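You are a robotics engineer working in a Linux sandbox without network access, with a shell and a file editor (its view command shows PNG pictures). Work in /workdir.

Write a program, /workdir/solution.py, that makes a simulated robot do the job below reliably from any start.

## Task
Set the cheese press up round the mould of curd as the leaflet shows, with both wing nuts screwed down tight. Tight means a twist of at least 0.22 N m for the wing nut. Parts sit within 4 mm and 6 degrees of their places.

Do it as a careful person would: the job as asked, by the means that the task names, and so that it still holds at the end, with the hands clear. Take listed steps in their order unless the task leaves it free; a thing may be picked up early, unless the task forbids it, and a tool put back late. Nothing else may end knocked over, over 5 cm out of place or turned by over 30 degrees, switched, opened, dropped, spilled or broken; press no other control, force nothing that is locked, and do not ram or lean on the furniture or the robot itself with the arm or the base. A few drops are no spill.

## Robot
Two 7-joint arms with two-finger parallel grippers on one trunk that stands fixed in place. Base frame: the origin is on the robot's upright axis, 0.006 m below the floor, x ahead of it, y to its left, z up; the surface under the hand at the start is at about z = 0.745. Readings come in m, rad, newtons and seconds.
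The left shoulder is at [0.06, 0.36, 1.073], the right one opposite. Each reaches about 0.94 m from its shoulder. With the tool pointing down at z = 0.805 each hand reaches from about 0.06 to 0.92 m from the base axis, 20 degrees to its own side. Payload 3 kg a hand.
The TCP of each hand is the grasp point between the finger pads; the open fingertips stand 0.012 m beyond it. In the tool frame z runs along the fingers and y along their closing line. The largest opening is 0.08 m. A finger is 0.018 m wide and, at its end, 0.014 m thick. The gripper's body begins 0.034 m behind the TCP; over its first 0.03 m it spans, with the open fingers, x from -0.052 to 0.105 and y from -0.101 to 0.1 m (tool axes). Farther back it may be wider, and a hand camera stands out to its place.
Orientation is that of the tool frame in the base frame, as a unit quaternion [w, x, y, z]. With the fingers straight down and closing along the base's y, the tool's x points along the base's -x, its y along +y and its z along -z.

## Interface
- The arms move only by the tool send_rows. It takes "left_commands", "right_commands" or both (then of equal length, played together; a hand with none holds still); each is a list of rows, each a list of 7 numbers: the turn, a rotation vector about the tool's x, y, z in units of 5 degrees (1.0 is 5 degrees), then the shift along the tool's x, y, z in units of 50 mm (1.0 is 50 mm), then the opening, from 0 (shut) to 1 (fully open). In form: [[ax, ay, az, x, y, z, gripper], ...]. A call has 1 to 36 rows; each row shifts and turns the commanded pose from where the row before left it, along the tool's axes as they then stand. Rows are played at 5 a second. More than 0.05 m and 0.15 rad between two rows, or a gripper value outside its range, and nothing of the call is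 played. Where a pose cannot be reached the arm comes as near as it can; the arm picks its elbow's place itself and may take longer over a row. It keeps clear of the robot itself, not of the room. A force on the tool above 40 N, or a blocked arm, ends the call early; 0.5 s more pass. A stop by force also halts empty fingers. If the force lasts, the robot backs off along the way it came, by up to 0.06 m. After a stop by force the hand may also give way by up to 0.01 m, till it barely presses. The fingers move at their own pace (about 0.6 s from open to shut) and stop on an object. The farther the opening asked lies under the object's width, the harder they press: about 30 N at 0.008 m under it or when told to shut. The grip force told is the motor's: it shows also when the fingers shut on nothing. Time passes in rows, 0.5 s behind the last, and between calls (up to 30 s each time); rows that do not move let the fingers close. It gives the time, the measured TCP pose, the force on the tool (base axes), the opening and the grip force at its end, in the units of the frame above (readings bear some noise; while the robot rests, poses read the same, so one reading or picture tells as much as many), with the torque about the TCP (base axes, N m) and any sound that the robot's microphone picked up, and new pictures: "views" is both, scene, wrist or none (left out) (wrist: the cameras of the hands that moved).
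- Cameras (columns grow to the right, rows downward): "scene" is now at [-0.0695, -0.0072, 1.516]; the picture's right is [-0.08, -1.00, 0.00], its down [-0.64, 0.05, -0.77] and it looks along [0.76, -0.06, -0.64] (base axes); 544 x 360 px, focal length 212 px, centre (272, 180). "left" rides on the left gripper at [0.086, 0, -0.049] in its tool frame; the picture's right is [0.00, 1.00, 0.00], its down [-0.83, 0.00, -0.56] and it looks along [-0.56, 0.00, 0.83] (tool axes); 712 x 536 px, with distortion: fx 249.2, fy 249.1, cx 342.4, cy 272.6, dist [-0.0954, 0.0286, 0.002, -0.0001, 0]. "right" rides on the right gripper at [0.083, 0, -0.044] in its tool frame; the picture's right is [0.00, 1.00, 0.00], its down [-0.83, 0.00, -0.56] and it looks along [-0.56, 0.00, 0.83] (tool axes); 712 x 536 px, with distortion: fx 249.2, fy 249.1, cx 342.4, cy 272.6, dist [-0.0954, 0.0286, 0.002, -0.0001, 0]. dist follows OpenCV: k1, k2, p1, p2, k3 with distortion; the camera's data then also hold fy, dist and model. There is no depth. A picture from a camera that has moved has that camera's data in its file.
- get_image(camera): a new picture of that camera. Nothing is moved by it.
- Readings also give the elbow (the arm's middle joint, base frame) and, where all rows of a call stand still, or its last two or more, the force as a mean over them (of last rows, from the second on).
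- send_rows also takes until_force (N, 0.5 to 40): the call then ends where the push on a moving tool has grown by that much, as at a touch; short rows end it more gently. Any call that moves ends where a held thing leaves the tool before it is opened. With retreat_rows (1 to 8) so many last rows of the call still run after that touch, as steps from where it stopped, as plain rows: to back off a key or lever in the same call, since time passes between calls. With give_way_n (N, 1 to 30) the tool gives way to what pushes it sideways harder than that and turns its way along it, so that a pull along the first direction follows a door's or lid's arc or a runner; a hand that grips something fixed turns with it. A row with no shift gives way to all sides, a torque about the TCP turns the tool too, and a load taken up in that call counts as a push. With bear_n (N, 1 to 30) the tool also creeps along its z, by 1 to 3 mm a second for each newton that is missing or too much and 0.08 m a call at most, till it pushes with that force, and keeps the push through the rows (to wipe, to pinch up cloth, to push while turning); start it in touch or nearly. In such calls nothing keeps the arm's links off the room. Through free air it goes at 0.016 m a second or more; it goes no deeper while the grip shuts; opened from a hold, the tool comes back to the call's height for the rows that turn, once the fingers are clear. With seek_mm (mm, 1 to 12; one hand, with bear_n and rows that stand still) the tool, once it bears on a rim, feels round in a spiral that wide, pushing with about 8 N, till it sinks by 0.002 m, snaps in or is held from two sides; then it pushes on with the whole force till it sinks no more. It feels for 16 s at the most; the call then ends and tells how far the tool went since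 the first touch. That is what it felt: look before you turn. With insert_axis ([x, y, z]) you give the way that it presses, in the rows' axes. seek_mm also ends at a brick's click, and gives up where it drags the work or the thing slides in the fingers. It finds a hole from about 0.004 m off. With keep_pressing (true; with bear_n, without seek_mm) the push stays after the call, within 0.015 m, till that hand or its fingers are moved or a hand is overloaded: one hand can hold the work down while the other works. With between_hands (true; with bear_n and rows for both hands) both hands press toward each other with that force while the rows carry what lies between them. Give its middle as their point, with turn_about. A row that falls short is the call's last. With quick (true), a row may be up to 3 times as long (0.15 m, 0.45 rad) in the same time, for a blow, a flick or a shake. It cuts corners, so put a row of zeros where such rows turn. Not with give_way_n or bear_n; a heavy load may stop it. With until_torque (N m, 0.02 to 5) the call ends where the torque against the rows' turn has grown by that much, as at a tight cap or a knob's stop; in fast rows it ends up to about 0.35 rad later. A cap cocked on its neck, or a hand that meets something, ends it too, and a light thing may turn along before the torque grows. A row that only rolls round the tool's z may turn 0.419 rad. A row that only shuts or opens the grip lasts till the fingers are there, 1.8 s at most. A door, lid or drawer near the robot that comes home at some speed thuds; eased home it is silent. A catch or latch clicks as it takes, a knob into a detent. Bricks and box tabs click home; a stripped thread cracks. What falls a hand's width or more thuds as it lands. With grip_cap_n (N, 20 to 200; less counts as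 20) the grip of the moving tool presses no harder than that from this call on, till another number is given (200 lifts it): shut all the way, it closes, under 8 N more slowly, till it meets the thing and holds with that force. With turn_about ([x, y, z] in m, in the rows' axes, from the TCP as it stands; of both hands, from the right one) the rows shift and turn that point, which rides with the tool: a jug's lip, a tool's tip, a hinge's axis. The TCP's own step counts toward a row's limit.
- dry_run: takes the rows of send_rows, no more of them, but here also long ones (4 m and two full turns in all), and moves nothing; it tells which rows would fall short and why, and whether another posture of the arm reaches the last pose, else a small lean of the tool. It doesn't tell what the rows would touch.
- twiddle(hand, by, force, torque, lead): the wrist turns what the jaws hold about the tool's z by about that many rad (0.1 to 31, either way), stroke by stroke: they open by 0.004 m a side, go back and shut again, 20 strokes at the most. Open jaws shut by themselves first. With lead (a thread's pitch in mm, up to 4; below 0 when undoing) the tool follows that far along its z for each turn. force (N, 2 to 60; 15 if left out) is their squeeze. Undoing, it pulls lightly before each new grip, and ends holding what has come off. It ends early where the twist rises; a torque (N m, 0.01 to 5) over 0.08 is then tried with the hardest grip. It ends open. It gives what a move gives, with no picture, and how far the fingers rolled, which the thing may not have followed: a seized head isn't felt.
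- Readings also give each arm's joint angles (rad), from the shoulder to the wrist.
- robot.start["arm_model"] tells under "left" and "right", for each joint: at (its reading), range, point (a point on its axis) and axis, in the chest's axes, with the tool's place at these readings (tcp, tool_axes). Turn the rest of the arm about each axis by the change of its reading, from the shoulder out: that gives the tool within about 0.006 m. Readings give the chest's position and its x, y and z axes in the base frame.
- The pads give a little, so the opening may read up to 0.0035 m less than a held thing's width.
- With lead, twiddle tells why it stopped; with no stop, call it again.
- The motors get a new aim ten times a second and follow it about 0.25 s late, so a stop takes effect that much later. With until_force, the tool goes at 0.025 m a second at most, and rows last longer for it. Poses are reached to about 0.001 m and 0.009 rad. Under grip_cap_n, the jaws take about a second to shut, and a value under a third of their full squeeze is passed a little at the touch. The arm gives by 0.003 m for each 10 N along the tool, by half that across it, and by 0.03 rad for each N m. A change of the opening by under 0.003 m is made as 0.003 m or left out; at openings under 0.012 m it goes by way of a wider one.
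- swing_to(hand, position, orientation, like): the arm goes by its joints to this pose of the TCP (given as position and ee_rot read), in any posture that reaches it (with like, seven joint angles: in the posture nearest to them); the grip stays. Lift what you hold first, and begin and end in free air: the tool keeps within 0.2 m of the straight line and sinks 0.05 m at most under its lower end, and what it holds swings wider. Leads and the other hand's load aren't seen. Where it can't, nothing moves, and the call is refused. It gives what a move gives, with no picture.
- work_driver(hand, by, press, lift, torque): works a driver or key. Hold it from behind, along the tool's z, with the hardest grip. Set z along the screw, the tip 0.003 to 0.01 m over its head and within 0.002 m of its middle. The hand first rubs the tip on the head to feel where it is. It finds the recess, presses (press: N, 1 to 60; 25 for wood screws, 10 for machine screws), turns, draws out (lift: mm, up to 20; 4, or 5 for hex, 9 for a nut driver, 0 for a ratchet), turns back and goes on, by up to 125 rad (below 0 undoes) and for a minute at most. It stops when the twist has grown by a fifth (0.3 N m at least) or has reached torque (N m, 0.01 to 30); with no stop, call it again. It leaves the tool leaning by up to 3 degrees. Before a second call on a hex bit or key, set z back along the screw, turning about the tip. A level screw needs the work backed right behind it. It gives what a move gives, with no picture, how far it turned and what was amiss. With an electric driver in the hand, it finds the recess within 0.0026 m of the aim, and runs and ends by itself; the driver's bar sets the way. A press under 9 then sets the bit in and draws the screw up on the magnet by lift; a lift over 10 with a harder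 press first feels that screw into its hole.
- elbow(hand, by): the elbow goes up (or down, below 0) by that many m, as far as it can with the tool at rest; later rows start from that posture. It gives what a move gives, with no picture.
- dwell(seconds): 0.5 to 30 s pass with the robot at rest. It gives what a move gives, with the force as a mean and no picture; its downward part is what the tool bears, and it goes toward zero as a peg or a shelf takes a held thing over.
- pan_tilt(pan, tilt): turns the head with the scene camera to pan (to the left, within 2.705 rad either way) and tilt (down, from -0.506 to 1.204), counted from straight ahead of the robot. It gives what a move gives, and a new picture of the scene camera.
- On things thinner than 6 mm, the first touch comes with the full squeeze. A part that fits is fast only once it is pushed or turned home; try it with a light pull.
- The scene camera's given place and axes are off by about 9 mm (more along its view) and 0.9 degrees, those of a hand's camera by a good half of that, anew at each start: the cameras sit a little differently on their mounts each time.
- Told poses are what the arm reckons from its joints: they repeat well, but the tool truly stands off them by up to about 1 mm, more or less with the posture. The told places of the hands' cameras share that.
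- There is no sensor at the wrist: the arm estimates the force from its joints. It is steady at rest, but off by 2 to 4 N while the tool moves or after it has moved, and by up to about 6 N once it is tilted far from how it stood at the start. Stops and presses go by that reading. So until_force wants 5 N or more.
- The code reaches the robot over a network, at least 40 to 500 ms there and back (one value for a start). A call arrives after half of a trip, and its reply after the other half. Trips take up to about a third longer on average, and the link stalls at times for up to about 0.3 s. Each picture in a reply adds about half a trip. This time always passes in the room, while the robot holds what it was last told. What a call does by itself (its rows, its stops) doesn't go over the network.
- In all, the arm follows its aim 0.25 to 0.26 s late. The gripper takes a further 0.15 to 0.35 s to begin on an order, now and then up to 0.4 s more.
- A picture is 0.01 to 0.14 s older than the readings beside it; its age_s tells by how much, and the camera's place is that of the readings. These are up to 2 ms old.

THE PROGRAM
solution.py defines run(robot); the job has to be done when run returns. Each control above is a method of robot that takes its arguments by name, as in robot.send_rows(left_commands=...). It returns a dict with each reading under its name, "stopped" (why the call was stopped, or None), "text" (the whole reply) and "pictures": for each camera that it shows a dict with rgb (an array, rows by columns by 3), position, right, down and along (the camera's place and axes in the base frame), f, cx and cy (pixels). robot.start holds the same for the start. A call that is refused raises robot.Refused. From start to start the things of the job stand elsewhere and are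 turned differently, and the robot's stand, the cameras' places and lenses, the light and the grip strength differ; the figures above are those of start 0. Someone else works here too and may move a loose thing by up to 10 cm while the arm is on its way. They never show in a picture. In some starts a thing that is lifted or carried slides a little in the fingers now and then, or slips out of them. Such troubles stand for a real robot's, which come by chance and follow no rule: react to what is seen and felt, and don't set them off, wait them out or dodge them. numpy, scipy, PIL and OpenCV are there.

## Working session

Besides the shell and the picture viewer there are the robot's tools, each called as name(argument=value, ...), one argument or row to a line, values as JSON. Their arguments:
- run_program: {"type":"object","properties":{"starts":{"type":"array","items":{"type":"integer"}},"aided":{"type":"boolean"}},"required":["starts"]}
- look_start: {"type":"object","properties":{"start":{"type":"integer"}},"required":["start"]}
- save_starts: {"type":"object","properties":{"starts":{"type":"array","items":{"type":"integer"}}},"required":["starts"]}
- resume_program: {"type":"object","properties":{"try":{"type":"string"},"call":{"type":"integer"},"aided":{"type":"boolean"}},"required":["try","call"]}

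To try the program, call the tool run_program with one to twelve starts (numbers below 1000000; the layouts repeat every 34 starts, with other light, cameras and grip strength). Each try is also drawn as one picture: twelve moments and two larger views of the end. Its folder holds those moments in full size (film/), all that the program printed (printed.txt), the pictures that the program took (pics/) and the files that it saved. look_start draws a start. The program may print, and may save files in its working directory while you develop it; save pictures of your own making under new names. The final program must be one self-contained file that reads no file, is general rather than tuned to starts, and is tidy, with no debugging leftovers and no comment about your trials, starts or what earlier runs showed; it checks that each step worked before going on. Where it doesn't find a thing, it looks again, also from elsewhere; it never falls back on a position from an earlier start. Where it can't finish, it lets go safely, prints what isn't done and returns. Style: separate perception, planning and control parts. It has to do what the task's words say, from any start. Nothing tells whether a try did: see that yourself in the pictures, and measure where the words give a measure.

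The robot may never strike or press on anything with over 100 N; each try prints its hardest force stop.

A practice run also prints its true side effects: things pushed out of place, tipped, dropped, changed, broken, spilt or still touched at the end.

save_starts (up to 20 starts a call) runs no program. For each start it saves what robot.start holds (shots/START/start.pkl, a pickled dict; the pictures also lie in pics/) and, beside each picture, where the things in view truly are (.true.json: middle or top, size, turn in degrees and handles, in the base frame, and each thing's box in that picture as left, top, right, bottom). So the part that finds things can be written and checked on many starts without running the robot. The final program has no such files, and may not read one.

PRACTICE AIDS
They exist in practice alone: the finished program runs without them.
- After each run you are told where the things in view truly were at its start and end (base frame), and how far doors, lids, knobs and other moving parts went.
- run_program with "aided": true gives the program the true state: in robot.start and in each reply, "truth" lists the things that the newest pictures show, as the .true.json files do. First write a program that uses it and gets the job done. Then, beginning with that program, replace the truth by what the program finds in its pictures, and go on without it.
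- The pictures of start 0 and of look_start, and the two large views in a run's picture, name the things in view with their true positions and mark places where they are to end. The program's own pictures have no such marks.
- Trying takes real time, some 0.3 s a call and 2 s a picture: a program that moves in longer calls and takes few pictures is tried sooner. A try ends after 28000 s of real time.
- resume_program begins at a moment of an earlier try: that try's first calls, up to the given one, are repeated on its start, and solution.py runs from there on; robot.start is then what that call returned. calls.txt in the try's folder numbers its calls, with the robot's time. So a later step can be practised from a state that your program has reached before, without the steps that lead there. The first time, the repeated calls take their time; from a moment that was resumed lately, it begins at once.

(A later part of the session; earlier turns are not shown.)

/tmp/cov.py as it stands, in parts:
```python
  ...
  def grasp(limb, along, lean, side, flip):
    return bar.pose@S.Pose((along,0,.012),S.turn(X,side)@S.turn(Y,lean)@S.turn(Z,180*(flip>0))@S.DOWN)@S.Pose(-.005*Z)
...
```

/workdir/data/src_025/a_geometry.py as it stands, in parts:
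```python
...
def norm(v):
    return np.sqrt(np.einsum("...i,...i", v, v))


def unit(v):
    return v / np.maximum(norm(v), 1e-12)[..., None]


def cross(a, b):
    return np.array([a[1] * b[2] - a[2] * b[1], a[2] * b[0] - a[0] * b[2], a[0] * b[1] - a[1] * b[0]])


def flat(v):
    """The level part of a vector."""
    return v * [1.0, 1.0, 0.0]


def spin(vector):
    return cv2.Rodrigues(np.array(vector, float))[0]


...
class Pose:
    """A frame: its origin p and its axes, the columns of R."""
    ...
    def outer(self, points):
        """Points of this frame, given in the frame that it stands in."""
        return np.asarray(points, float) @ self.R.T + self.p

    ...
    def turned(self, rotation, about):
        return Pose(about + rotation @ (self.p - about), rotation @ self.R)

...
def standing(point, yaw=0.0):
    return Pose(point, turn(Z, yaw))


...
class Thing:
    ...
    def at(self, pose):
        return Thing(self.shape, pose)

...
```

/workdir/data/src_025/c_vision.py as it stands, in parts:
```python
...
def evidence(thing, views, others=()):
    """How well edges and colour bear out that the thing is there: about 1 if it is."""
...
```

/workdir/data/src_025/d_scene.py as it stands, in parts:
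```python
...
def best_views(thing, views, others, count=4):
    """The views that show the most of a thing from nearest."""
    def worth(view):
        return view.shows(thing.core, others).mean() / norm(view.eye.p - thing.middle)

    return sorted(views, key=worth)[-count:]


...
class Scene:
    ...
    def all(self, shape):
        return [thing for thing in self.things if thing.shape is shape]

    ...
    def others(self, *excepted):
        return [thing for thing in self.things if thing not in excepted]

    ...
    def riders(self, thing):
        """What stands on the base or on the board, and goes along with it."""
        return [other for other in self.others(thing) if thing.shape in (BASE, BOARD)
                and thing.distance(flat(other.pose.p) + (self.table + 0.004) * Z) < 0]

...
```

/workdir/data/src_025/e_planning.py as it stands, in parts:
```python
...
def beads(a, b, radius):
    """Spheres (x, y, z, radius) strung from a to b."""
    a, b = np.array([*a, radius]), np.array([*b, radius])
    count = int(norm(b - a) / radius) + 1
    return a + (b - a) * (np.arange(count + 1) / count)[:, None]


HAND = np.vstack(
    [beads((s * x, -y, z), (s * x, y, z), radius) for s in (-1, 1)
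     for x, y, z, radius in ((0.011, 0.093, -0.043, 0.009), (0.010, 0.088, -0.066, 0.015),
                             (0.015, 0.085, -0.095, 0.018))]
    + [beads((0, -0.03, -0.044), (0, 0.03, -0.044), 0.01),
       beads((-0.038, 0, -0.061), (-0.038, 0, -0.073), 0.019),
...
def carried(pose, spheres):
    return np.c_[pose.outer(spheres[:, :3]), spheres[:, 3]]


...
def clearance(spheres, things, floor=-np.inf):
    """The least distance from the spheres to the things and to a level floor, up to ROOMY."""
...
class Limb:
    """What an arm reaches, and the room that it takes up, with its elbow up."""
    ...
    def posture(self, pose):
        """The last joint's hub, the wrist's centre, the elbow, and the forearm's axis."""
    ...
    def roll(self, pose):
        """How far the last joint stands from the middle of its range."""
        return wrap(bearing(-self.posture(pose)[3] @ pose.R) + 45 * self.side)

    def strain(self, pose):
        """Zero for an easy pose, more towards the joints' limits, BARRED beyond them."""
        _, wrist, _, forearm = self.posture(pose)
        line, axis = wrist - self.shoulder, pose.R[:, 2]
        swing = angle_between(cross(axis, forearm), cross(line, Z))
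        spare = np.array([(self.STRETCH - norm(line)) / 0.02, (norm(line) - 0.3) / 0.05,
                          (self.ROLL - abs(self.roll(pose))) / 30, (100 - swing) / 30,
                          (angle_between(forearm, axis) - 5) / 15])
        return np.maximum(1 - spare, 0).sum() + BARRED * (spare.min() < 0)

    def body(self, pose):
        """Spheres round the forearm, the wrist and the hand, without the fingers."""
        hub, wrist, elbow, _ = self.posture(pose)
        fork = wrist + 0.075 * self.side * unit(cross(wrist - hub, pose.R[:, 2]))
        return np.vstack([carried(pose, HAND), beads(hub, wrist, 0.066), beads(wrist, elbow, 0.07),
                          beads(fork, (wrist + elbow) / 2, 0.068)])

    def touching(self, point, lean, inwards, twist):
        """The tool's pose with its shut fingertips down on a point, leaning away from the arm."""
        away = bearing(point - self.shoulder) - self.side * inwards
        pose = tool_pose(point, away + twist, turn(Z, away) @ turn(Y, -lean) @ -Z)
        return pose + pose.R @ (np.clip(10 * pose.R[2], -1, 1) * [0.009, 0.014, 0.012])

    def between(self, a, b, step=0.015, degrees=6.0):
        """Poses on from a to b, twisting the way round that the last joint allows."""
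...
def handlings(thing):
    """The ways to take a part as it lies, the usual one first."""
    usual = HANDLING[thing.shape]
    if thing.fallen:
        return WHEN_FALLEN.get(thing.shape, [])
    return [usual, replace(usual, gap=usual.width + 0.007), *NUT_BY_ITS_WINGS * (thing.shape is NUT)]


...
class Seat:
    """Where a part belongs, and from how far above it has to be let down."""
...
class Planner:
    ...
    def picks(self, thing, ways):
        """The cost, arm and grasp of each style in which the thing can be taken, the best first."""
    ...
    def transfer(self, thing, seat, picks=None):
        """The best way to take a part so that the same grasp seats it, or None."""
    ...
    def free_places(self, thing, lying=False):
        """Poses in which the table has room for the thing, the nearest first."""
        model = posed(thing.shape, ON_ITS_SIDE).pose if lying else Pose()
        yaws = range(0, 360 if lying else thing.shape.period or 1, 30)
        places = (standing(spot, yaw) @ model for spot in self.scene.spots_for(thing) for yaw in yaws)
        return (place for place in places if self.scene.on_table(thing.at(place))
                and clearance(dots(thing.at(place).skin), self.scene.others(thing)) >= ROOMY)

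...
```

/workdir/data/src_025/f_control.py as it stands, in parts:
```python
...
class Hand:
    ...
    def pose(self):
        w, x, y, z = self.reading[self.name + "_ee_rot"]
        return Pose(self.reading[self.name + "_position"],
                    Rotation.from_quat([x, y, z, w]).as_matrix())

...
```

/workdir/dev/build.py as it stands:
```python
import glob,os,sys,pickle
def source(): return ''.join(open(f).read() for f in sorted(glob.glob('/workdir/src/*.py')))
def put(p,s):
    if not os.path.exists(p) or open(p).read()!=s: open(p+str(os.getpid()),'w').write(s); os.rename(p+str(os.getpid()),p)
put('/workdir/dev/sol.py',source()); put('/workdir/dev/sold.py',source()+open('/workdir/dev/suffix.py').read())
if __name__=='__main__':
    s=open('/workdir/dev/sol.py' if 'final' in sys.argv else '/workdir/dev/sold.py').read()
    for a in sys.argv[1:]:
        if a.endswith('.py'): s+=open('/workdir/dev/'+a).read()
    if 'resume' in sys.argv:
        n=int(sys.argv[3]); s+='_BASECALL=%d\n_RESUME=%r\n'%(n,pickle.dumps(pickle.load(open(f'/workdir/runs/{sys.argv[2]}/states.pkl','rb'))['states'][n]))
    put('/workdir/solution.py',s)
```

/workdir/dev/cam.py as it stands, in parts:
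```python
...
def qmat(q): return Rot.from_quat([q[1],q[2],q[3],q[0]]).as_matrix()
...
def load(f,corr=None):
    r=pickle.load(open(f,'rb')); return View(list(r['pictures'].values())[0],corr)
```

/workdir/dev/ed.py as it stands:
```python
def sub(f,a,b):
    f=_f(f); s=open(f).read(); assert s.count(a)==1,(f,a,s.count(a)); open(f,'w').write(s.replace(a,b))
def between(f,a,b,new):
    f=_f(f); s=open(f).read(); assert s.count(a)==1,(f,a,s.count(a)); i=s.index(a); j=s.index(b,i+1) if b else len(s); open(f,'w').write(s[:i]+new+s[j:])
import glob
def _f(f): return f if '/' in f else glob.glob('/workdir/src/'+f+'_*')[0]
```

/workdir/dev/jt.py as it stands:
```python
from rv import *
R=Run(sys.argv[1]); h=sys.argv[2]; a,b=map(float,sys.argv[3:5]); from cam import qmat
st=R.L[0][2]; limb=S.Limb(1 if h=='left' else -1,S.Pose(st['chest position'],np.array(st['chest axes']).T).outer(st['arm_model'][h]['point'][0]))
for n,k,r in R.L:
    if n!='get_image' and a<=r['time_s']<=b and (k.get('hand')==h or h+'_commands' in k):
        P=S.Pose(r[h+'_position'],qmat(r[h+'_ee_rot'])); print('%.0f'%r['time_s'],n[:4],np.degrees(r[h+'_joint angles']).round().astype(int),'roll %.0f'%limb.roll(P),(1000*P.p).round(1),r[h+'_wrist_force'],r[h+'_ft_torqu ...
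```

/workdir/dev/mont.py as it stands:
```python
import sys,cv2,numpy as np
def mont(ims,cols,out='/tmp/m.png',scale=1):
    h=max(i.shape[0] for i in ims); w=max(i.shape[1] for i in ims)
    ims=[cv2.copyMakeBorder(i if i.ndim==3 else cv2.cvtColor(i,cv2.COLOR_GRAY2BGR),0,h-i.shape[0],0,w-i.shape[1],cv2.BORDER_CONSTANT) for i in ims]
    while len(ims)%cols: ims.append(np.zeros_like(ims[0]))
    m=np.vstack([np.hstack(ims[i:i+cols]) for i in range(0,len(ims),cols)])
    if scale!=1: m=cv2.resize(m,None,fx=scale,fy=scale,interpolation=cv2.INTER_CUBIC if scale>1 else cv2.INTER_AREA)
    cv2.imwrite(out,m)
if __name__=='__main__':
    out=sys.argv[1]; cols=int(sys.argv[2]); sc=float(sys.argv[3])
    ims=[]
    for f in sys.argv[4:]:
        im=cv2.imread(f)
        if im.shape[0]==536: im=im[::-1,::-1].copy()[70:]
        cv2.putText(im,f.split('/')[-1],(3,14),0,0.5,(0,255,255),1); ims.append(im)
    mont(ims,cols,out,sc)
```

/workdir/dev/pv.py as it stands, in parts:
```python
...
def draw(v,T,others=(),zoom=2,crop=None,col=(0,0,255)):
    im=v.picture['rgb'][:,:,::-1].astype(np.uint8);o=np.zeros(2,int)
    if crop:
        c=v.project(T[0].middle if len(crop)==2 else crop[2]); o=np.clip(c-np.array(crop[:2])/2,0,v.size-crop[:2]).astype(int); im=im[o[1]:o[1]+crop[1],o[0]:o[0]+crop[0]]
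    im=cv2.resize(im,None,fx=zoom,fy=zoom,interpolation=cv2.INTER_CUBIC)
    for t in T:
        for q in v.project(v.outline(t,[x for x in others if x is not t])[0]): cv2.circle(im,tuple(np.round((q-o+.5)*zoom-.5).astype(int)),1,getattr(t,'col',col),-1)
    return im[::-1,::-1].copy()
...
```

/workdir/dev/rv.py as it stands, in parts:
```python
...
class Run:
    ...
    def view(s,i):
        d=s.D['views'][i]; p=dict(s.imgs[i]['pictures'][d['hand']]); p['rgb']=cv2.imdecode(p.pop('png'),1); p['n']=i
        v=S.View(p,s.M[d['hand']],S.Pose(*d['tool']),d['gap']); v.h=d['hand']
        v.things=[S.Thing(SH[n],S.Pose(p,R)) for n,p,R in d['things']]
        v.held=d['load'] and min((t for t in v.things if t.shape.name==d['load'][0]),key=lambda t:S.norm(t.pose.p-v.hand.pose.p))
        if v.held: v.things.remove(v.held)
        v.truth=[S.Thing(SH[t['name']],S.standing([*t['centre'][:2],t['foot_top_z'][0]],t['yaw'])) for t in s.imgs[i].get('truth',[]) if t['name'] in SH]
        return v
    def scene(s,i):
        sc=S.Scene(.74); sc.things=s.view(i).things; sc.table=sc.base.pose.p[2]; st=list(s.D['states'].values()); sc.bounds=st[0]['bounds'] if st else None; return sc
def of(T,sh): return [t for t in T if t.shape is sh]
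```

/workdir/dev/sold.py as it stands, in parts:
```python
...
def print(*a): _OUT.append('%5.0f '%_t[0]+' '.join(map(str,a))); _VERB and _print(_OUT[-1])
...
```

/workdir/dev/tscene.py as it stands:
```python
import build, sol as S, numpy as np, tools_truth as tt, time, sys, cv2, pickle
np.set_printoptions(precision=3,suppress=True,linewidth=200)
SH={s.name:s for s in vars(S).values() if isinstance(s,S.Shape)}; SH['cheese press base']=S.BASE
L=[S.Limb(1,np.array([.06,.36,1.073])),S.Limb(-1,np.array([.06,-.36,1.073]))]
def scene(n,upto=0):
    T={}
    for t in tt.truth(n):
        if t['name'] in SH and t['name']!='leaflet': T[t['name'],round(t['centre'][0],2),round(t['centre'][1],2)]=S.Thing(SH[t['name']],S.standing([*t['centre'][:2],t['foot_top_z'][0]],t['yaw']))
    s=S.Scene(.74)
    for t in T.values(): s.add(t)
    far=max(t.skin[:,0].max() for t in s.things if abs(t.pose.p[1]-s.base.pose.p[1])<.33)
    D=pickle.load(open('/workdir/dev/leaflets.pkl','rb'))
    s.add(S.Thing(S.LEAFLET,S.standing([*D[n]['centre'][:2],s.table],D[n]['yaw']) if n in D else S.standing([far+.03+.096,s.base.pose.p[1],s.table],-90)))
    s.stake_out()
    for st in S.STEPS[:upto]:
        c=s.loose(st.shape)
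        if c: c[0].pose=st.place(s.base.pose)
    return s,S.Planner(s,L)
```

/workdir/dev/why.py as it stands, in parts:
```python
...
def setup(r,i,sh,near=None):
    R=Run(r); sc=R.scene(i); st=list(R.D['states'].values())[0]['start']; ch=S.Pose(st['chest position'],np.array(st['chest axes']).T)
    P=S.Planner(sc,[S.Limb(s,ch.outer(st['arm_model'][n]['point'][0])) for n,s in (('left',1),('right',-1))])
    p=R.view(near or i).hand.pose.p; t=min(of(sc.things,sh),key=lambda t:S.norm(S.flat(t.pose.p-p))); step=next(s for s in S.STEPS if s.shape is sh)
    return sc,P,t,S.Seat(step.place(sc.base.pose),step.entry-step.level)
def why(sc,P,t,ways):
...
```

View /tmp/m.png

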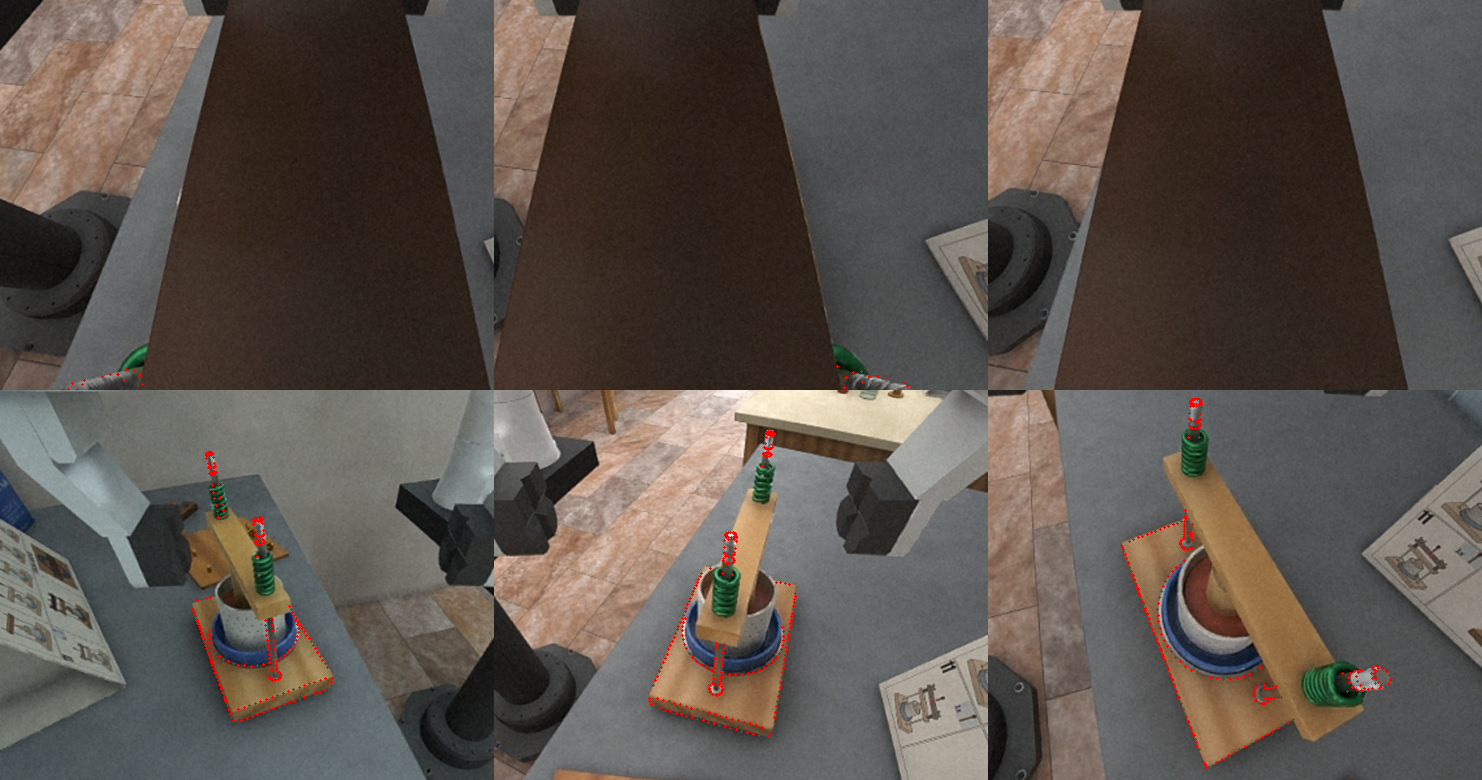

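```bash
cd /workdir/dev && cat why.py; sed -n 255,350p ../src/a_geometry.py; python - <<'E'
from rv import *
R=Run('025_start28'); ims=[]
sc=R.scene(94); V=[R.view(i) for i in range(94,104)]; b=sc.base; O=sc.others(b,*sc.riders(b)); print([(v.picture['n'],round(S.evidence(b,[v],O),2),round(S.evidence(b,[v],sc.others(b)),2)) for v in S.best_views(b,V,O)])
for i in (218,219,220):
    v=R.view(i); n=[t for t in of(R.view(221).things,S.NUT) if t.fallen][0]; ims.append(draw(v,[n],[],2,crop=(260,260)))
mont(ims,3)
E
```

```text
from rv import *
def setup(r,i,sh,near=None):
    R=Run(r); sc=R.scene(i); st=list(R.D['states'].values())[0]['start']; ch=S.Pose(st['chest position'],np.array(st['chest axes']).T)
    P=S.Planner(sc,[S.Limb(s,ch.outer(st['arm_model'][n]['point'][0])) for n,s in (('left',1),('right',-1))])
    p=R.view(near or i).hand.pose.p; t=min(of(sc.things,sh),key=lambda t:S.norm(S.flat(t.pose.p-p))); step=next(s for s in S.STEPS if s.shape is sh)
    return sc,P,t,S.Seat(step.place(sc.base.pose),step.entry-step.level)
def why(sc,P,t,ways):
    o=[]
    for l,s in [x for h in ways for x in P.styles(h)]:
        for f in S.facings(t):
            g=S.replace(s,facing=f); p=g.on(t); st=max(l.strain(p),l.strain(p+.05*S.Z)); oth=sc.others(t)
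            b=min((S.clearance(l.body(p),[x],sc.table),x.shape.name) for x in oth); fi=min((S.clearance(S.carried(p,S.finger_beads(g.rules.gap)),[x]),x.shape.name) for x in oth)
            o.append((min(b[0]-.002,fi[0]-.001)-.01*(st>=100),'RL'[l.side>0],g.lean,g.rules.level,g.rules.roll,'tw %.0f roll %.0f st %.0f'%(S.twist_of(p),l.roll(p),st),round(1000*b[0]),b[1],round(1000*fi[0]),fi[1]))
    for x in sorted(o,reverse=True)[:6]: print(x[1:])


class Shape:
    """Solids, and level rings (centre, radius) that show on them, in a thing's own frame.

    That frame has its origin under the middle of the thing, z up and x along it.
    """

    def __init__(self, name, solids, rings=(), period=0, mark=None, crispness=0.8):
        self.name, self.solids, self.rings = name, solids, rings
        self.crispness = crispness  # the share of its outline that shows as edges in a picture
        self.mark = mark or solids[0]  # the solid whose colour gives the thing away
        alike = [s for s in solids[1:] if s.colour == self.mark.colour]
        skins = [s.skin(0.01) for s in (self.mark, *alike)]
        self.core = np.vstack([0.8 * skin + 0.2 * skin.mean(0) for skin in skins])
        self.period = period  # the turn after which it looks the same; 0 if it is round
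        self.skin = np.vstack([s.skin(0.015) for s in solids])
        self.height = self.skin[:, 2].max()
        self.middle = self.height / 2 * Z
        self.extent = norm(self.skin - self.middle).max()

    def distance(self, points):
        return np.min([s.distance(points) for s in self.solids], axis=0)

    def hides(self, eye, points, grow, upto=1.0, coloured=None):
        """Which of the sight lines from the eye to the points pass through the solids."""
        hidden = np.zeros(points.shape[:-1], bool)
        for solid in self.solids:
            if coloured in (None, bool(solid.colour)):
                enter, leave = solid.crossing(eye, points, grow)
                hidden |= np.maximum(enter, 0) < np.minimum(leave, upto)
        return hidden

    def outline(self, eye, spacing):
        """Points and tangents of the edges that an eye at this place sees."""
        pieces = [e for s in self.solids if s.colour for e in s.edges(eye, spacing)]
        pieces += [circle(np.array(centre), radius, spacing) for centre, radius in self.rings]
        points, tangents = joined(pieces)
        seen = ~(self.hides(eye, points, -0.0001, coloured=True)
                 | self.hides(eye, points, 0.0008, upto=0.98, coloured=False))
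        return points[seen], tangents[seen]


@dataclass(eq=False)
class Thing:
    shape: Shape
    pose: Pose

    @property
    def middle(self):
        return self.pose.outer(self.shape.middle)

    @property
    def skin(self):
        return self.pose.outer(self.shape.skin)

    @property
    def core(self):
        return self.pose.outer(self.shape.core)

    @property
    def lowest(self):
        return self.skin[:, 2].min()

    @property
    def fallen(self):
        return self.pose.tilt > 55

    def at(self, pose):
        return Thing(self.shape, pose)

    def distance(self, points):
        return self.shape.distance(self.pose.inner(points))

    def hides(self, eye, points, grow, upto=1.0, coloured=None):
        return self.shape.hides(self.pose.inner(eye), self.pose.inner(points), grow, upto, coloured)

    def depth(self, eye, rays, grow):
        """How far the rays run from the eye to the thing; without end for those that miss it."""
        crossings = (solid.crossing(self.pose.inner(eye), self.pose.inner(eye + rays), grow)
                     for solid in self.shape.solids)
        return np.min([np.where((0 < enter) & (enter < leave), enter, np.inf)
                       for enter, leave in crossings], axis=0)


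def posed(shape, attitude):
    """A thing in some attitude that rests on the origin, with its mark straight above it."""
    thing = Thing(shape, Pose(R=attitude))
    return thing.at(thing.pose + (-flat(thing.core.mean(0)) - thing.lowest * Z))


def same_looks(shape, pose):
    """The poses in which a part looks and fits as it does in this one."""
    return [pose @ standing((0, 0, 0), yaw) for yaw in range(0, 360, shape.period or 15)]


[(97, np.float64(0.42), np.float64(0.73)), (98, np.float64(0.45), np.float64(0.69)), (103, np.float64(0.54), np.float64(0.88)), (102, np.float64(0.47), np.float64(0.96))]
```

View /tmp/m.png

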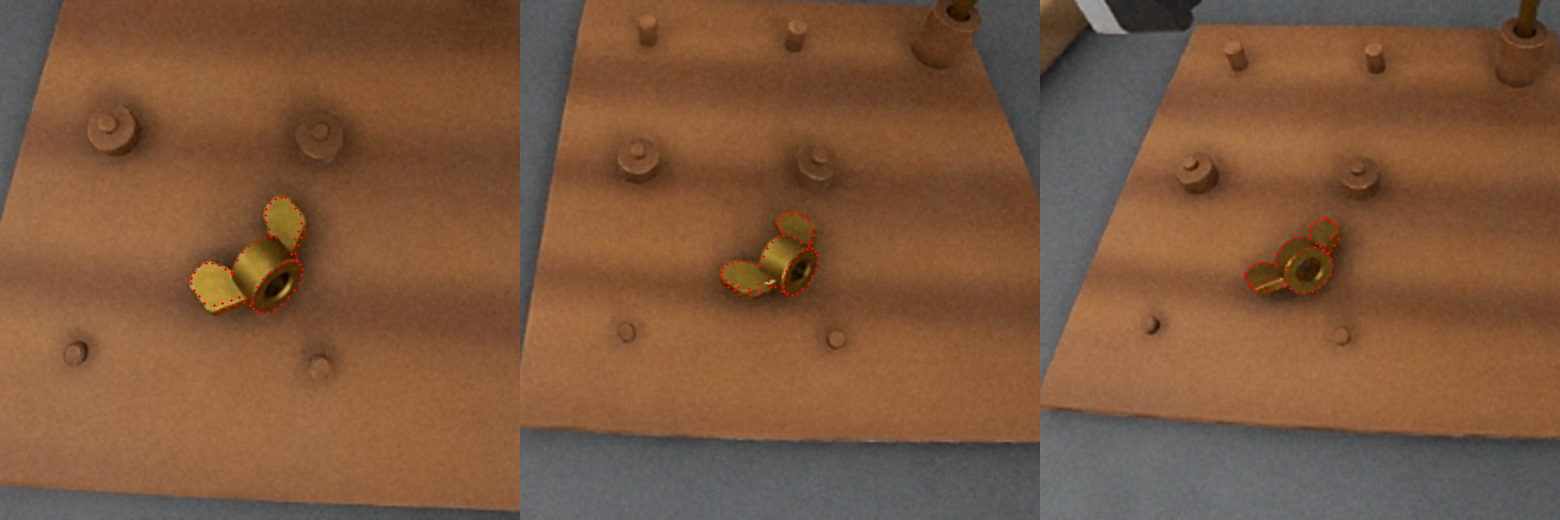

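```bash
cd /workdir/dev && python - <<'E'
from why import *
sc,P,t,seat=setup('025_start28',221,S.NUT); t=[x for x in sc.all(S.NUT) if x.fallen][0]; print(t.pose.p,t.pose.R,t.lowest-sc.table)
for w in S.handlings(t):
    pk=P.picks(t,[w]); print([(round(c,1),l.side,g.lean) for c,l,g in pk]); why(sc,P,t,[w])
pk=P.picks(t,S.handlings(t))
n=0
for pl in S.itertools.islice(P.free_places(t,True),60):
    up=S.Seat(S.standing(S.flat(pl.p)+sc.table*S.Z,pl.yaw),0.); a=P.transfer(t.at(pl),up); b=P.transfer(t,S.Seat(pl,0.),pk)
    if a or b: print(pl.p,round(pl.yaw),a and (round(a.cost,1),a.grasp.lean),b and (round(b.cost,1),b.grasp.lean))
E
```

```text
[ 0.64 -0.34  0.76] [[-0.85  0.25  0.46]
 [ 0.53  0.39  0.76]
 [ 0.01  0.89 -0.46]] 0.007314259090732356
[]
('R', -90, 0.014, 0, 'tw 58 roll -13 st 0', 18, 'pedestal', 0, 'pedestal')
('R', -84, 0.014, 0, 'tw 58 roll -15 st 0', 13, 'pedestal', 0, 'pedestal')
('R', -100, 0.014, 0, 'tw 58 roll -8 st 0', 28, 'pedestal', -1, 'pedestal')
('R', -78, 0.014, 0, 'tw 58 roll -16 st 0', 7, 'pedestal', -1, 'pedestal')
('R', -110, 0.014, 0, 'tw 58 roll -0 st 0', 28, 'gauge pin', -1, 'pedestal')
('R', -120, 0.014, 0, 'tw 58 roll 15 st 0', 29, 'gauge pin', -1, 'pedestal')
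[(np.float64(4.4), -1, 90), (np.float64(4.4), -1, -90)]
('R', 90, 0.01, 90, 'tw 148 roll 78 st 0', 10, 'fittings board', 2, 'fittings board')
('R', -90, 0.01, 90, 'tw -32 roll -102 st 0', 10, 'fittings board', 2, 'fittings board')
('L', 90, 0.01, 90, 'tw 148 roll -134 st 106', 10, 'fittings board', 2, 'fittings board')
('L', -90, 0.01, 90, 'tw -32 roll 46 st 105', 10, 'fittings board', 2, 'fittings board')
('R', 90, 0.01, 90, 'tw -32 roll 22 st 102', -218, 'cheese mould', -12, 'fittings board')
('R', -90, 0.01, 90, 'tw 148 roll -158 st 103', -218, 'cheese mould', -12, 'fittings board')
[ 0.76 -0.47  0.74] 0 (np.float64(4.7), 60) None
[ 0.77 -0.48  0.74] -60 (np.float64(4.1), -48) None
[ 0.76 -0.47  0.74] -30 (np.float64(3.7), -48) None
[ 0.85 -0.28  0.74] -120 (np.float64(6.5), 66) None
[ 0.84 -0.23  0.74] 0 (np.float64(5.7), 66) None
[ 0.84 -0.23  0.74] -30 (np.float64(5.5), 66) None
[ 0.8  -0.47  0.74] 0 (np.float64(5.7), 60) None
[ 0.81 -0.48  0.74] -60 (np.float64(4.2), 66) None
[ 0.8  -0.47  0.74] -30 (np.float64(3.7), -48) None
```

```bash
cd /workdir/dev && python jt.py 025_start29 left 590 615; python - <<'E'
from why import *
from cam import qmat
sc,P,t,seat=setup('025_start29',110,S.PUSHER); R=Run('025_start29'); l=P.limbs[0]; print(t.pose.p,sc.bounds)
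for n,k,r in R.L:
    if n=='send_rows' and 600<r['time_s']<612:
        p=S.Pose(r['left_position'],qmat(r['left_ee_rot'])); print(p.R[:,2],l.posture(p)[:3],r['left_elbow'],sorted((round(S.clearance(l.body(p),[x]),3),x.shape.name) for x in sc.things)[:2],(l.body(p)[:,2]-l.body(p)[:,3]).min()-sc.table)
mont([draw(R.view(i),[],[],.8) for i in (110,111,112,113)],2)
E
grep -l "leant" ../runs/02*/log.txt
```

```text
591 send [  2  47 -13  78  11  56  10] roll 61 [790.1 455.2 872.3] [0.3, -1.4, -1.0] 0.14
593 send [  8  50 -12  74  10  58  18] roll 68 [807.3 365.1 872.5] [0.9, -0.1, 0.4] 0.05
602 send [  8  50 -12  74  11  58  18] roll 68 [807.3 364.7 872.2] [0.5, 0.5, -0.2] 0.09
604 send [ 23  50 -30  93  11  34  59] roll 126 [774.6 425.  817.6] [-0.9, -1.7, 1.2] -0.03
606 send [ 28  52 -30  93  11  35  65] roll 132 [770.4 364.9 803.6] [-0.7, 0.8, 0.7] -0.03
611 send [ 33  30 -38  87   2  60  64] roll 121 [ 770.1  364.  1063.4] [0.4, 0.3, 0.0] -0.1
615 send [ 28  -1 -31 118  -1  63  -3] roll 42 [ 605.4  389.  1079.3] [0.9, 0.1, -0.4] 0.04
[0.79 0.4  0.75] (array([ 0.61, -0.45,  0.73]), array([1.12, 0.51, 1.  ]))
[-0. -0. -1.] (array([0.81, 0.37, 1.08]), array([0.72, 0.36, 1.08]), array([0.35, 0.36, 1.22])) [0.3521, 0.3369, 1.2161] [(0.03, 'cheese mould'), (0.03, 'end of the known room')] 0.1735869261140114
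[ 0.13  0.27 -0.95] (array([0.75, 0.37, 1.01]), array([0.66, 0.4 , 1.01]), array([0.34, 0.38, 1.24])) [0.3431, 0.2861, 1.219] [(0.03, 'cheese mould'), (0.03, 'end of the known room')] 0.09898043032053627
[ 0.13  0.28 -0.95] (array([0.74, 0.31, 1.  ]), array([0.66, 0.34, 1.  ]), array([0.35, 0.35, 1.23])) [0.3371, 0.2591, 1.2131] [(np.float64(0.024), 'press base'), (0.03, 'cheese mould')] 0.08448282784908889
[ 0.13  0.28 -0.95] (array([0.74, 0.31, 1.26]), array([0.66, 0.33, 1.25]), array([0.27, 0.35, 1.32])) [0.269, 0.2839, 1.3121] [(0.03, 'cheese mould'), (0.03, 'end of the known room')] 0.344475089701472
../runs/025_start29/log.txt
```

View /workdir/runs/025_start29/film.png

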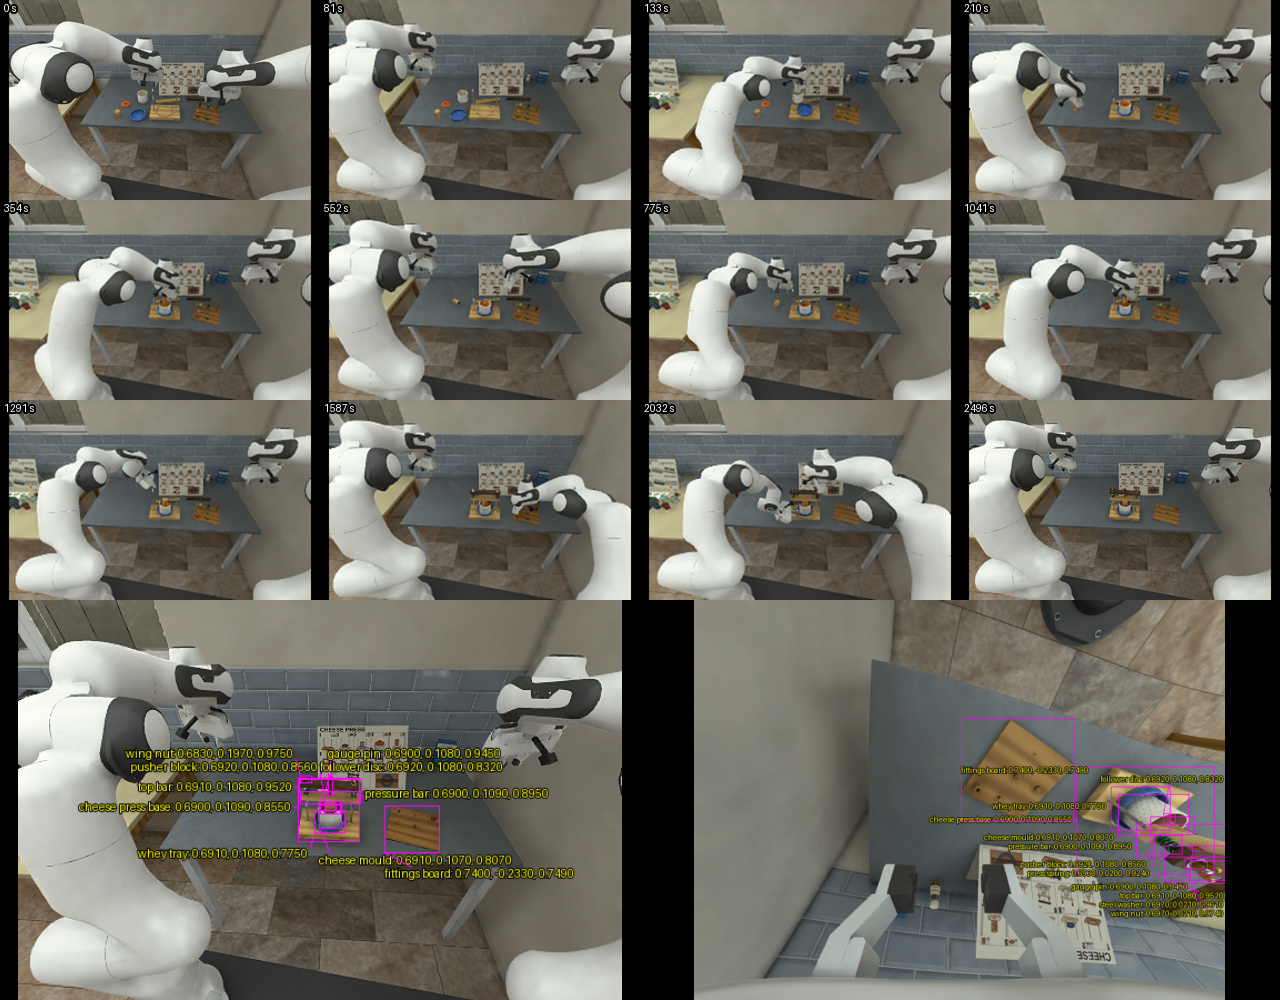

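```bash
cd /workdir/dev && cat > swiv.py <<'E'
from rv import *
from cam import qmat
import os
if not os.path.exists('swiv.pkl'):
  D=[]
  for d in sorted(glob.glob('../runs/02[35]_*')):
    L=pickle.load(open(d+'/log.pkl','rb')); st=L[0][2]; ch=S.Pose(st['chest position'],np.array(st['chest axes']).T)
    for n,k,r in L:
        for h in('left','right'):
            if n=='send_rows' and h+'_commands' in k:
                m=st['arm_model'][h]; T=ch; P=[];A=[]
                for q,a,p,ax in zip(r[h+'_joint angles'],m['at'],m['point'],m['axis']):
                    P.append(T.outer(p)); A.append(T.R@ax); T=T@S.Pose().turned(S.spin((q-a)*np.array(ax)),np.array(p))
                D.append((d[8:],r['time_s'],h,np.array(r[h+'_position']),qmat(r[h+'_ee_rot']),np.array(P),np.array(A),np.array(r[h+'_joint angles'])))
  pickle.dump(D,open('swiv.pkl','wb'))
D=pickle.load(open('swiv.pkl','rb')); E=[]
for d,t,h,p,Rm,P,A,q in D:
    if p[2]>.9: continue
    l=S.Limb(1 if h=='left' else -1,P[0]); pose=S.Pose(p,Rm); hub,wr,el,fa=l.posture(pose); side=S.unit(S.cross(S.Z,wr-P[0]))
    fork=wr+.075*l.side*S.unit(S.cross(wr-hub,Rm[:,2])); tf=P[5]+.075*l.side*S.unit(S.cross(P[5]-hub,Rm[:,2]))
    E.append([l.side,Rm[:,2]@side,l.roll(pose),np.degrees(q[5]),1000*(P[3]-el)@side,1000*(P[5]-wr)@side,1000*S.norm(P[5]-wr),1000*S.norm(tf-fork)])
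E=np.array(E)
for s in (1,-1):
  for a,b in((-1,-.4),(-.4,-.2),(-.2,-.05),(-.05,.05),(.05,.2),(.2,.4),(.4,1)):
    X=E[(E[:,0]==s)&(E[:,1]>a)&(E[:,1]<=b)]
    if len(X): print(s,a,b,len(X),'elbow',np.percentile(X[:,4],[0,5,50,95,100]).round(),'wrist',np.percentile(X[:,5],[0,5,50,95,100]).round(),'fork',np.percentile(X[:,7],[50,95,100]).round())
E
python swiv.py
```

```text
1 -1 -0.4 246 elbow [ -1.   6.  45. 105. 130.] wrist [-7. -2.  1. 10. 22.] fork [13. 30. 39.]
1 -0.4 -0.2 24 elbow [ 21.  25.  60. 158. 160.] wrist [ 6.  9. 18. 75. 75.] fork [ 33. 169. 171.]
1 -0.2 -0.05 29 elbow [-6. -5. 25. 87. 88.] wrist [-3. -3.  9. 37. 38.] fork [13. 49. 50.]
1 -0.05 0.05 1726 elbow [-33.  -1.  24.  59.  98.] wrist [-11.  -0.   8.  19.  88.] fork [ 11.  25. 231.]
1 0.05 0.2 19 elbow [-64. -63.  16.  46.  47.] wrist [-26.  -9.   7.  18.  18.] fork [ 23. 138. 140.]
1 0.2 0.4 70 elbow [-102.  -99.   21.   71.   73.] wrist [-46. -44.   0.  12.  14.] fork [ 5. 78. 86.]
1 0.4 1 24 elbow [-66. -65.   0.  11.  11.] wrist [-4. -3.  1.  4.  4.] fork [ 4. 14. 14.]
-1 -1 -0.4 41 elbow [-23. -22. -14.  28.  28.] wrist [-5. -5.  1.  6.  6.] fork [ 7. 17. 17.]
-1 -0.4 -0.2 100 elbow [-47. -44. -16. 109. 121.] wrist [-30. -24.  -3.   8.   9.] fork [  7. 105. 140.]
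-1 -0.2 -0.05 125 elbow [-57. -37.  -9.  83. 119.] wrist [-36. -26.  -4.   6.  11.] fork [  7. 167. 177.]
-1 -0.05 0.05 1511 elbow [-86. -51. -22.  16.  40.] wrist [-35. -19.  -8.   6.  33.] fork [11. 25. 73.]
-1 0.05 0.2 141 elbow [-101.  -86.  -36.  -10.    7.] wrist [-40. -35. -17.  -3.   2.] fork [22. 47. 54.]
-1 0.2 0.4 84 elbow [-125. -122.  -71.   -2.   -2.] wrist [-44. -43. -23.   0.   1.] fork [34. 65. 67.]
-1 0.4 1 365 elbow [-160. -119.  -38.   -1.   24.] wrist [-49. -18.  -1.   1.  11.] fork [14. 35. 84.]
```

```bash
cd /workdir/dev && cat plantest.py steadytest.py falltest.py | cut -c1-260; (time OMP_NUM_THREADS=1 python steadytest.py) 2>&1 | tail -8 | cut -c1-400
```

```text
from tscene import *
for n in map(int,sys.argv[1:]):
    o=[]
    for up in (4,7):
        sc,P=scene(n%100,up); st=S.STEPS[up]; t=sc.all(st.shape)[0]; seat=S.Seat(st.place(sc.base.pose),st.entry-st.level); tr=P.transfer(t,seat); msg=''
        while (tr is None or tr.cost>4.5) and len(msg)<200:
            t0=time.time(); d=P.shift(t,seat); p0=t.pose
            if not d: msg+='[NODRAG]';break
            if isinstance(d,S.Drag):
                room=min(S.clearance(d.limb.body(p@d.press),sc.others(d.bar),sc.table) for p in d.track); d.bar.pose=d.track[-1]
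                msg+='[%s a%d room%d lean%d'%('RL'[d.limb.side>0],100*d.press.p[0],1000*room,180-d.press.tilt)
            else:
                msg+='[relay %s room%d lean%d'%('RL'[d.limb.side>0],1000*S.clearance(d.limb.body(d.grasp.on(t)),sc.others(t),sc.table),d.grasp.lean); t.pose=d.seat.pose
            msg+=' %d,%d,%d %.0fs]'%(*(100*(t.pose.p-p0.p)[:2]).round(),round(t.pose.yaw-p0.yaw),time.time()-t0);tr=P.transfer(t,seat)
        o.append(msg+('%s%d c%.1f'%('RL'[tr.limb.side>0],tr.grasp.lean,tr.cost) if tr else 'NONE'))
    print(n,' || '.join(o),flush=True)
from tscene import *
for n in range(34):
    sc,P=scene(n,12); o=[]
    for st in S.STEPS[10:12]:
        nut=sc.seated(st) or S.Thing(S.NUT,st.place(sc.base.pose)); a,b=sorted(L,key=lambda l:l.side*(nut.pose.p-sc.base.pose.p)[1]<0); t0=time.time(); p=P.steadying(b,nut)
        rt=p and P.route(b,P.rest_pose(b),p+.03*S.Z,0)
        o.append('RL'[a.side>0]+' s%.1f '%a.strain(S.tool_pose(nut.pose.p+.06*S.Z,0))+('NONE' if not p else 'l%d c%.1f w%d r%s'%(round(180-p.tilt),P.column_cost(b,p+.01*S.Z,.02,0,None),1000*(S.Thing(S.SWEEP,nut.pose).distance(b.body(p)[:,:3])-b.body(p)[:,3]).m
    pin=sc.loose(S.PIN); st=S.STEPS[-1]; tr=pin and P.transfer(pin[0],S.Seat(st.place(sc.base.pose),st.entry-st.level))
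    print(n,' | '.join(o),tr and 'pin %d c%.1f'%(tr.grasp.lean,tr.cost),end='\n' if n%2 else '  ||  ')
from tscene import *
rng=np.random.default_rng(int(sys.argv[1]))
for k in range(int(sys.argv[2])):
    i=rng.choice([3,5,10,12]); n=rng.integers(34); sc,P=scene(n,i); st=S.STEPS[i]; t=sc.loose(st.shape)[0]; seat=S.Seat(st.place(sc.base.pose),st.entry-st.level)
    A=S.FALLS[t.shape]; p0=t.pose.p
    while 1:
        t.pose=S.standing(p0+rng.normal(0,.04,3),rng.uniform(0,360))@S.posed(t.shape,A[rng.integers(len(A))]).pose; t.pose=sc.resting(t,sc.others(t)).pose
        if t.middle[2]<sc.table+.021 and t.fallen: break
    msg='%d %s tilt %.0f head %.0f:'%(n,t.shape.name,t.pose.tilt,S.bearing(t.pose.R[:,2]))
    for _ in range(4):
        if not t.fallen: break
        t0=time.time(); d=P.shift(t,seat)
        if not d: msg+=' NONE %.0fs'%(time.time()-t0); break
        g=d.grasp.on(t); hold=g.inverse()@t.pose; c,e=P.placing(d.limb,t,d.grasp.rules,hold,d.seat); t1=time.time()
        rm=[1000*S.clearance(d.limb.body(x),sc.others(t),sc.table) for x in (g,e)]
        t.pose=(g+.025*S.Z)@hold; r=P.route(d.limb,g+.025*S.Z,e+.018*S.Z,.02,t); t.pose=g@hold; r0=P.route(d.limb,P.rest_pose(d.limb),g+.045*S.Z,.03); t.pose=e@hold; t.pose=sc.resting(t,sc.others(t)).pose
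        msg+=' [%s lean%d tilts %d/%d room %d/%d c%.1f way %d%d -> %.0f, %.0f+%.0fs]'%('RL'[d.limb.side>0],d.grasp.lean,180-g.tilt,180-e.tilt,*rm,d.cost,len(r0 or []),len(r or []),t.pose.tilt,t1-t0,time.time()-t1)
    tr=not t.fallen and P.transfer(t,seat); print(msg,tr and 'ok %.1f'%tr.cost,flush=True)
26 L s0.0 l60 c0.8 w82 r1 | R s0.0 l60 c1.6 w72 r1 pin 0 c0.0  ||  27 L s0.0 l50 c0.7 w41 r1 | R s0.0 l50 c1.5 w37 r1 pin -15 c0.8
28 L s0.0 l50 c1.1 w40 r1 | R s0.0 l30 c1.1 w16 r3 pin 0 c0.0  ||  29 L s0.0 l40 c0.6 w20 r1 | R s0.0 l60 c1.1 w82 r1 pin -15 c0.8
30 L s0.0 l50 c1.1 w39 r1 | R s0.0 l50 c1.2 w40 r1 pin 0 c0.0  ||  31 L s0.0 l50 c1.0 w42 r1 | R s0.0 l50 c1.2 w40 r1 pin 0 c0.2
32 L s0.0 l50 c1.1 w45 r1 | R s0.0 l50 c1.0 w38 r1 pin -15 c0.8  ||  33 L s0.0 l30 c1.1 w23 r3 | R s0.0 l50 c1.2 w41 r1 pin 0 c0.3

real	0m17.518s
user	0m17.013s
sys	0m0.079s
```

```bash
cd /workdir/dev && python - <<'E'
from ed import *
between('e','    @lru_cache(maxsize=8)','    def roll(','''    @lru_cache(maxsize=8)
    def posture(self, pose, sway=0):
        """The last joint's hub, the wrist's centre, the elbow, and the forearm's axis."""
        axis = pose.R[:, 2]
        hub = pose.p - 0.207 * axis
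        up = Z - sway * self.leftwards(pose)
        forearm = unit(hub - self.shoulder) - 0.6 * up
        for _ in range(2):
            wrist = hub - 0.088 * unit(forearm - (forearm @ axis) * axis)
            length = norm(wrist - self.shoulder)
            line = (wrist - self.shoulder) / length
            down = unit((line @ up) * line - up)
            dip = np.arccos(min((self.FOREARM ** 2 + length ** 2 - self.UPPER_ARM ** 2)
                                / (2 * self.FOREARM * length), 1))
            forearm = np.cos(dip + 0.21) * line + np.sin(dip + 0.21) * down
        return hub, wrist, wrist - self.FOREARM * (np.cos(dip) * line + np.sin(dip) * down), forearm

    def leftwards(self, pose):
        return unit(cross(Z, pose.p - 0.207 * pose.R[:, 2] - self.shoulder))

''')
E
cat > swiv2.py <<'E'
from rv import *
D=[x for x in pickle.load(open('swiv.pkl','rb')) if x[3][2]<.9]
for gain,cap in((0,0),(1.5,.4),(2.2,.5),(3,.5),(3,.7)):
  E=[]
  for d,t,h,p,Rm,P,A,q in D:
    l=S.Limb(1 if h=='left' else -1,P[0]); pose=S.Pose(p,Rm); lat=Rm[:,2]@l.leftwards(pose)
    if abs(lat)<.08: continue
    def B(hub,wr,el):
        fork=wr+.075*l.side*S.unit(S.cross(wr-hub,Rm[:,2])); return np.vstack([S.beads(hub,wr,.066),S.beads(wr,el,.07),S.beads(fork,(wr+el)/2,.068)])
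    M=np.vstack([B(*l.posture(pose,s)[:3]) for s in (0,np.clip(gain*lat,-cap,cap))]); T=B(l.posture(pose)[0],P[5],P[3]); T=T[T[:,2]<1.05]
    if len(T): E.append((1000*S.norm(T[:,None,:3]-M[:,:3]).min(1).max(),d,round(t),np.degrees(q[[2,4,5]]).round()))
  E.sort(key=S.first); print(gain,cap,np.percentile([e[0] for e in E],[50,90,97,100]).round(),E[-1],E[-12],E[-24],[e[0] for e in E if e[1]=='025_start29' and e[2]==606])
E
python swiv2.py
```

```text
0 0 [ 15.  46. 104. 133.] (np.float64(132.55254617077932), '025_start21', 2445, array([ 36., -19.,  -0.])) (np.float64(123.6055329383631), '025_start21', 2556, array([-28., -36., -10.])) (np.float64(116.71574652231422), '023_start14', 1400, array([-26., -49.,  -7.])) [np.float64(46.56567659637617)]
1.5 0.4 [ 11.  24. 102. 126.] (np.float64(126.46890512331011), '025_start21', 2552, array([-26., -37.,  -6.])) (np.float64(119.25975013935121), '025_start21', 2446, array([ 35., -19.,  -0.])) (np.float64(115.91586095504587), '023_start14', 1046, array([-16., -78.,  -1.])) [np.float64(2.720560304307221)]
2.2 0.5 [ 11.  28. 102. 126.] (np.float64(126.46890512331011), '025_start21', 2552, array([-26., -37.,  -6.])) (np.float64(118.01925854070296), '025_start29', 1700, array([-41., -43., -16.])) (np.float64(115.69127227677157), '025_start20', 1368, array([-20., -43.,  -2.])) [np.float64(7.888768454226404)]
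3 0.5 [ 11.  29. 102. 126.] (np.float64(126.46890512331011), '025_start21', 2552, array([-26., -37.,  -6.])) (np.float64(118.01925854070296), '025_start29', 1700, array([-41., -43., -16.])) (np.float64(115.69127227677157), '025_start20', 1368, array([-20., -43.,  -2.])) [np.float64(7.888768454226404)]
3 0.7 [ 12.  31. 102. 126.] (np.float64(126.46890512331011), '025_start21', 2552, array([-26., -37.,  -6.])) (np.float64(118.01925854070296), '025_start29', 1700, array([-41., -43., -16.])) (np.float64(115.69127227677157), '025_start20', 1368, array([-20., -43.,  -2.])) [np.float64(24.18140133706343)]
```

```bash
cd /workdir/dev && python - <<'E'
from ed import *
sub('e','''            wrist = hub - 0.088 * unit(forearm - (forearm @ axis) * axis)
''','''            ahead = forearm + LIFT * abs(sway) * up
            wrist = hub - 0.088 * unit(ahead - (ahead @ axis) * axis)
''')
s=open('swiv2.py').read().replace("for gain,cap in((0,0),(1.5,.4),(2.2,.5),(3,.5),(3,.7)):","for gain,cap,S.LIFT in((1.5,.4,.5),(1.5,.4,1),(2,.45,1),(2,.45,1.5),(2.5,.5,2)):").replace(",E[-12],E[-24]","")
open('swiv2.py','w').write(s)
E
python swiv2.py
```

```text
1.5 0.4 [  9.  24. 101. 126.] (np.float64(126.46890512331011), '025_start21', 2552, array([-26., -37.,  -6.])) [np.float64(5.7552910314466965)]
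1.5 0.4 [ 12.  25.  55. 124.] (np.float64(123.6055329383631), '025_start21', 2556, array([-28., -36., -10.])) [np.float64(9.116588601774883)]
2 0.45 [ 13.  27.  65. 116.] (np.float64(116.07266169206552), '023_start14', 1507, array([-40., -58.,  -6.])) [np.float64(8.813519671584114)]
2 0.45 [ 13.  28.  56. 108.] (np.float64(108.31358465626445), '023_start14', 1046, array([-16., -78.,  -1.])) [np.float64(14.009206643217867)]
2.5 0.5 [13. 31. 43. 69.] (np.float64(68.78214323986067), '023_start10', 579, array([  -4., -102.,    8.])) [np.float64(32.41418433502315)]
```

```bash
cd /workdir/dev && python - <<'E'
from ed import *
sub('e','LIFT * abs','2 * abs')
sub('e','''        """The last joint's hub, the wrist's centre, the elbow, and the forearm's axis."""
''','''        """The last joint's hub, the wrist's centre, the elbow, and the forearm's axis.

        The sway tips the arm's plane to the right.
        """
''')
between('e','    def body(self, pose):','    def touching(','''    def body(self, pose):
        """Spheres round the forearm, the wrist and the hand, without the fingers.

        An arm whose tool leans sideways may sway along with it, so it takes up more room.
        """
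        spheres, lean = [carried(pose, HAND)], pose.R[:, 2] @ self.leftwards(pose)
        for sway in np.arange(0, min(2.5 * abs(lean), 0.5) + 0.1, 0.25) * np.sign(lean):
            hub, wrist, elbow, _ = self.posture(pose, sway)
            fork = wrist + 0.075 * self.side * unit(cross(wrist - hub, pose.R[:, 2]))
            spheres += [beads(hub, wrist, 0.066), beads(wrist, elbow, 0.07),
                        beads(fork, (wrist + elbow) / 2, 0.068)]
        return np.vstack(spheres)

''')
sub('e','def posture(self, pose, sway=0):','def posture(self, pose, sway):')
sub('e','self.posture(pose)[3]','self.posture(pose, 0)[3]')
sub('e','_, wrist, _, forearm = self.posture(pose)','_, wrist, _, forearm = self.posture(pose, 0)')
E
python build.py; export OMP_NUM_THREADS=1; (python steadytest.py | cut -c1-200 > /tmp/s; python plantest.py $(seq 0 15) > /tmp/a) & python plantest.py $(seq 16 33) > /tmp/b; wait; cat /tmp/s /tmp/a /tmp/b
```

```text
Still running in the background as job /tmp/bash_jobs.1000/74a445840f00 (pid 9919).
```

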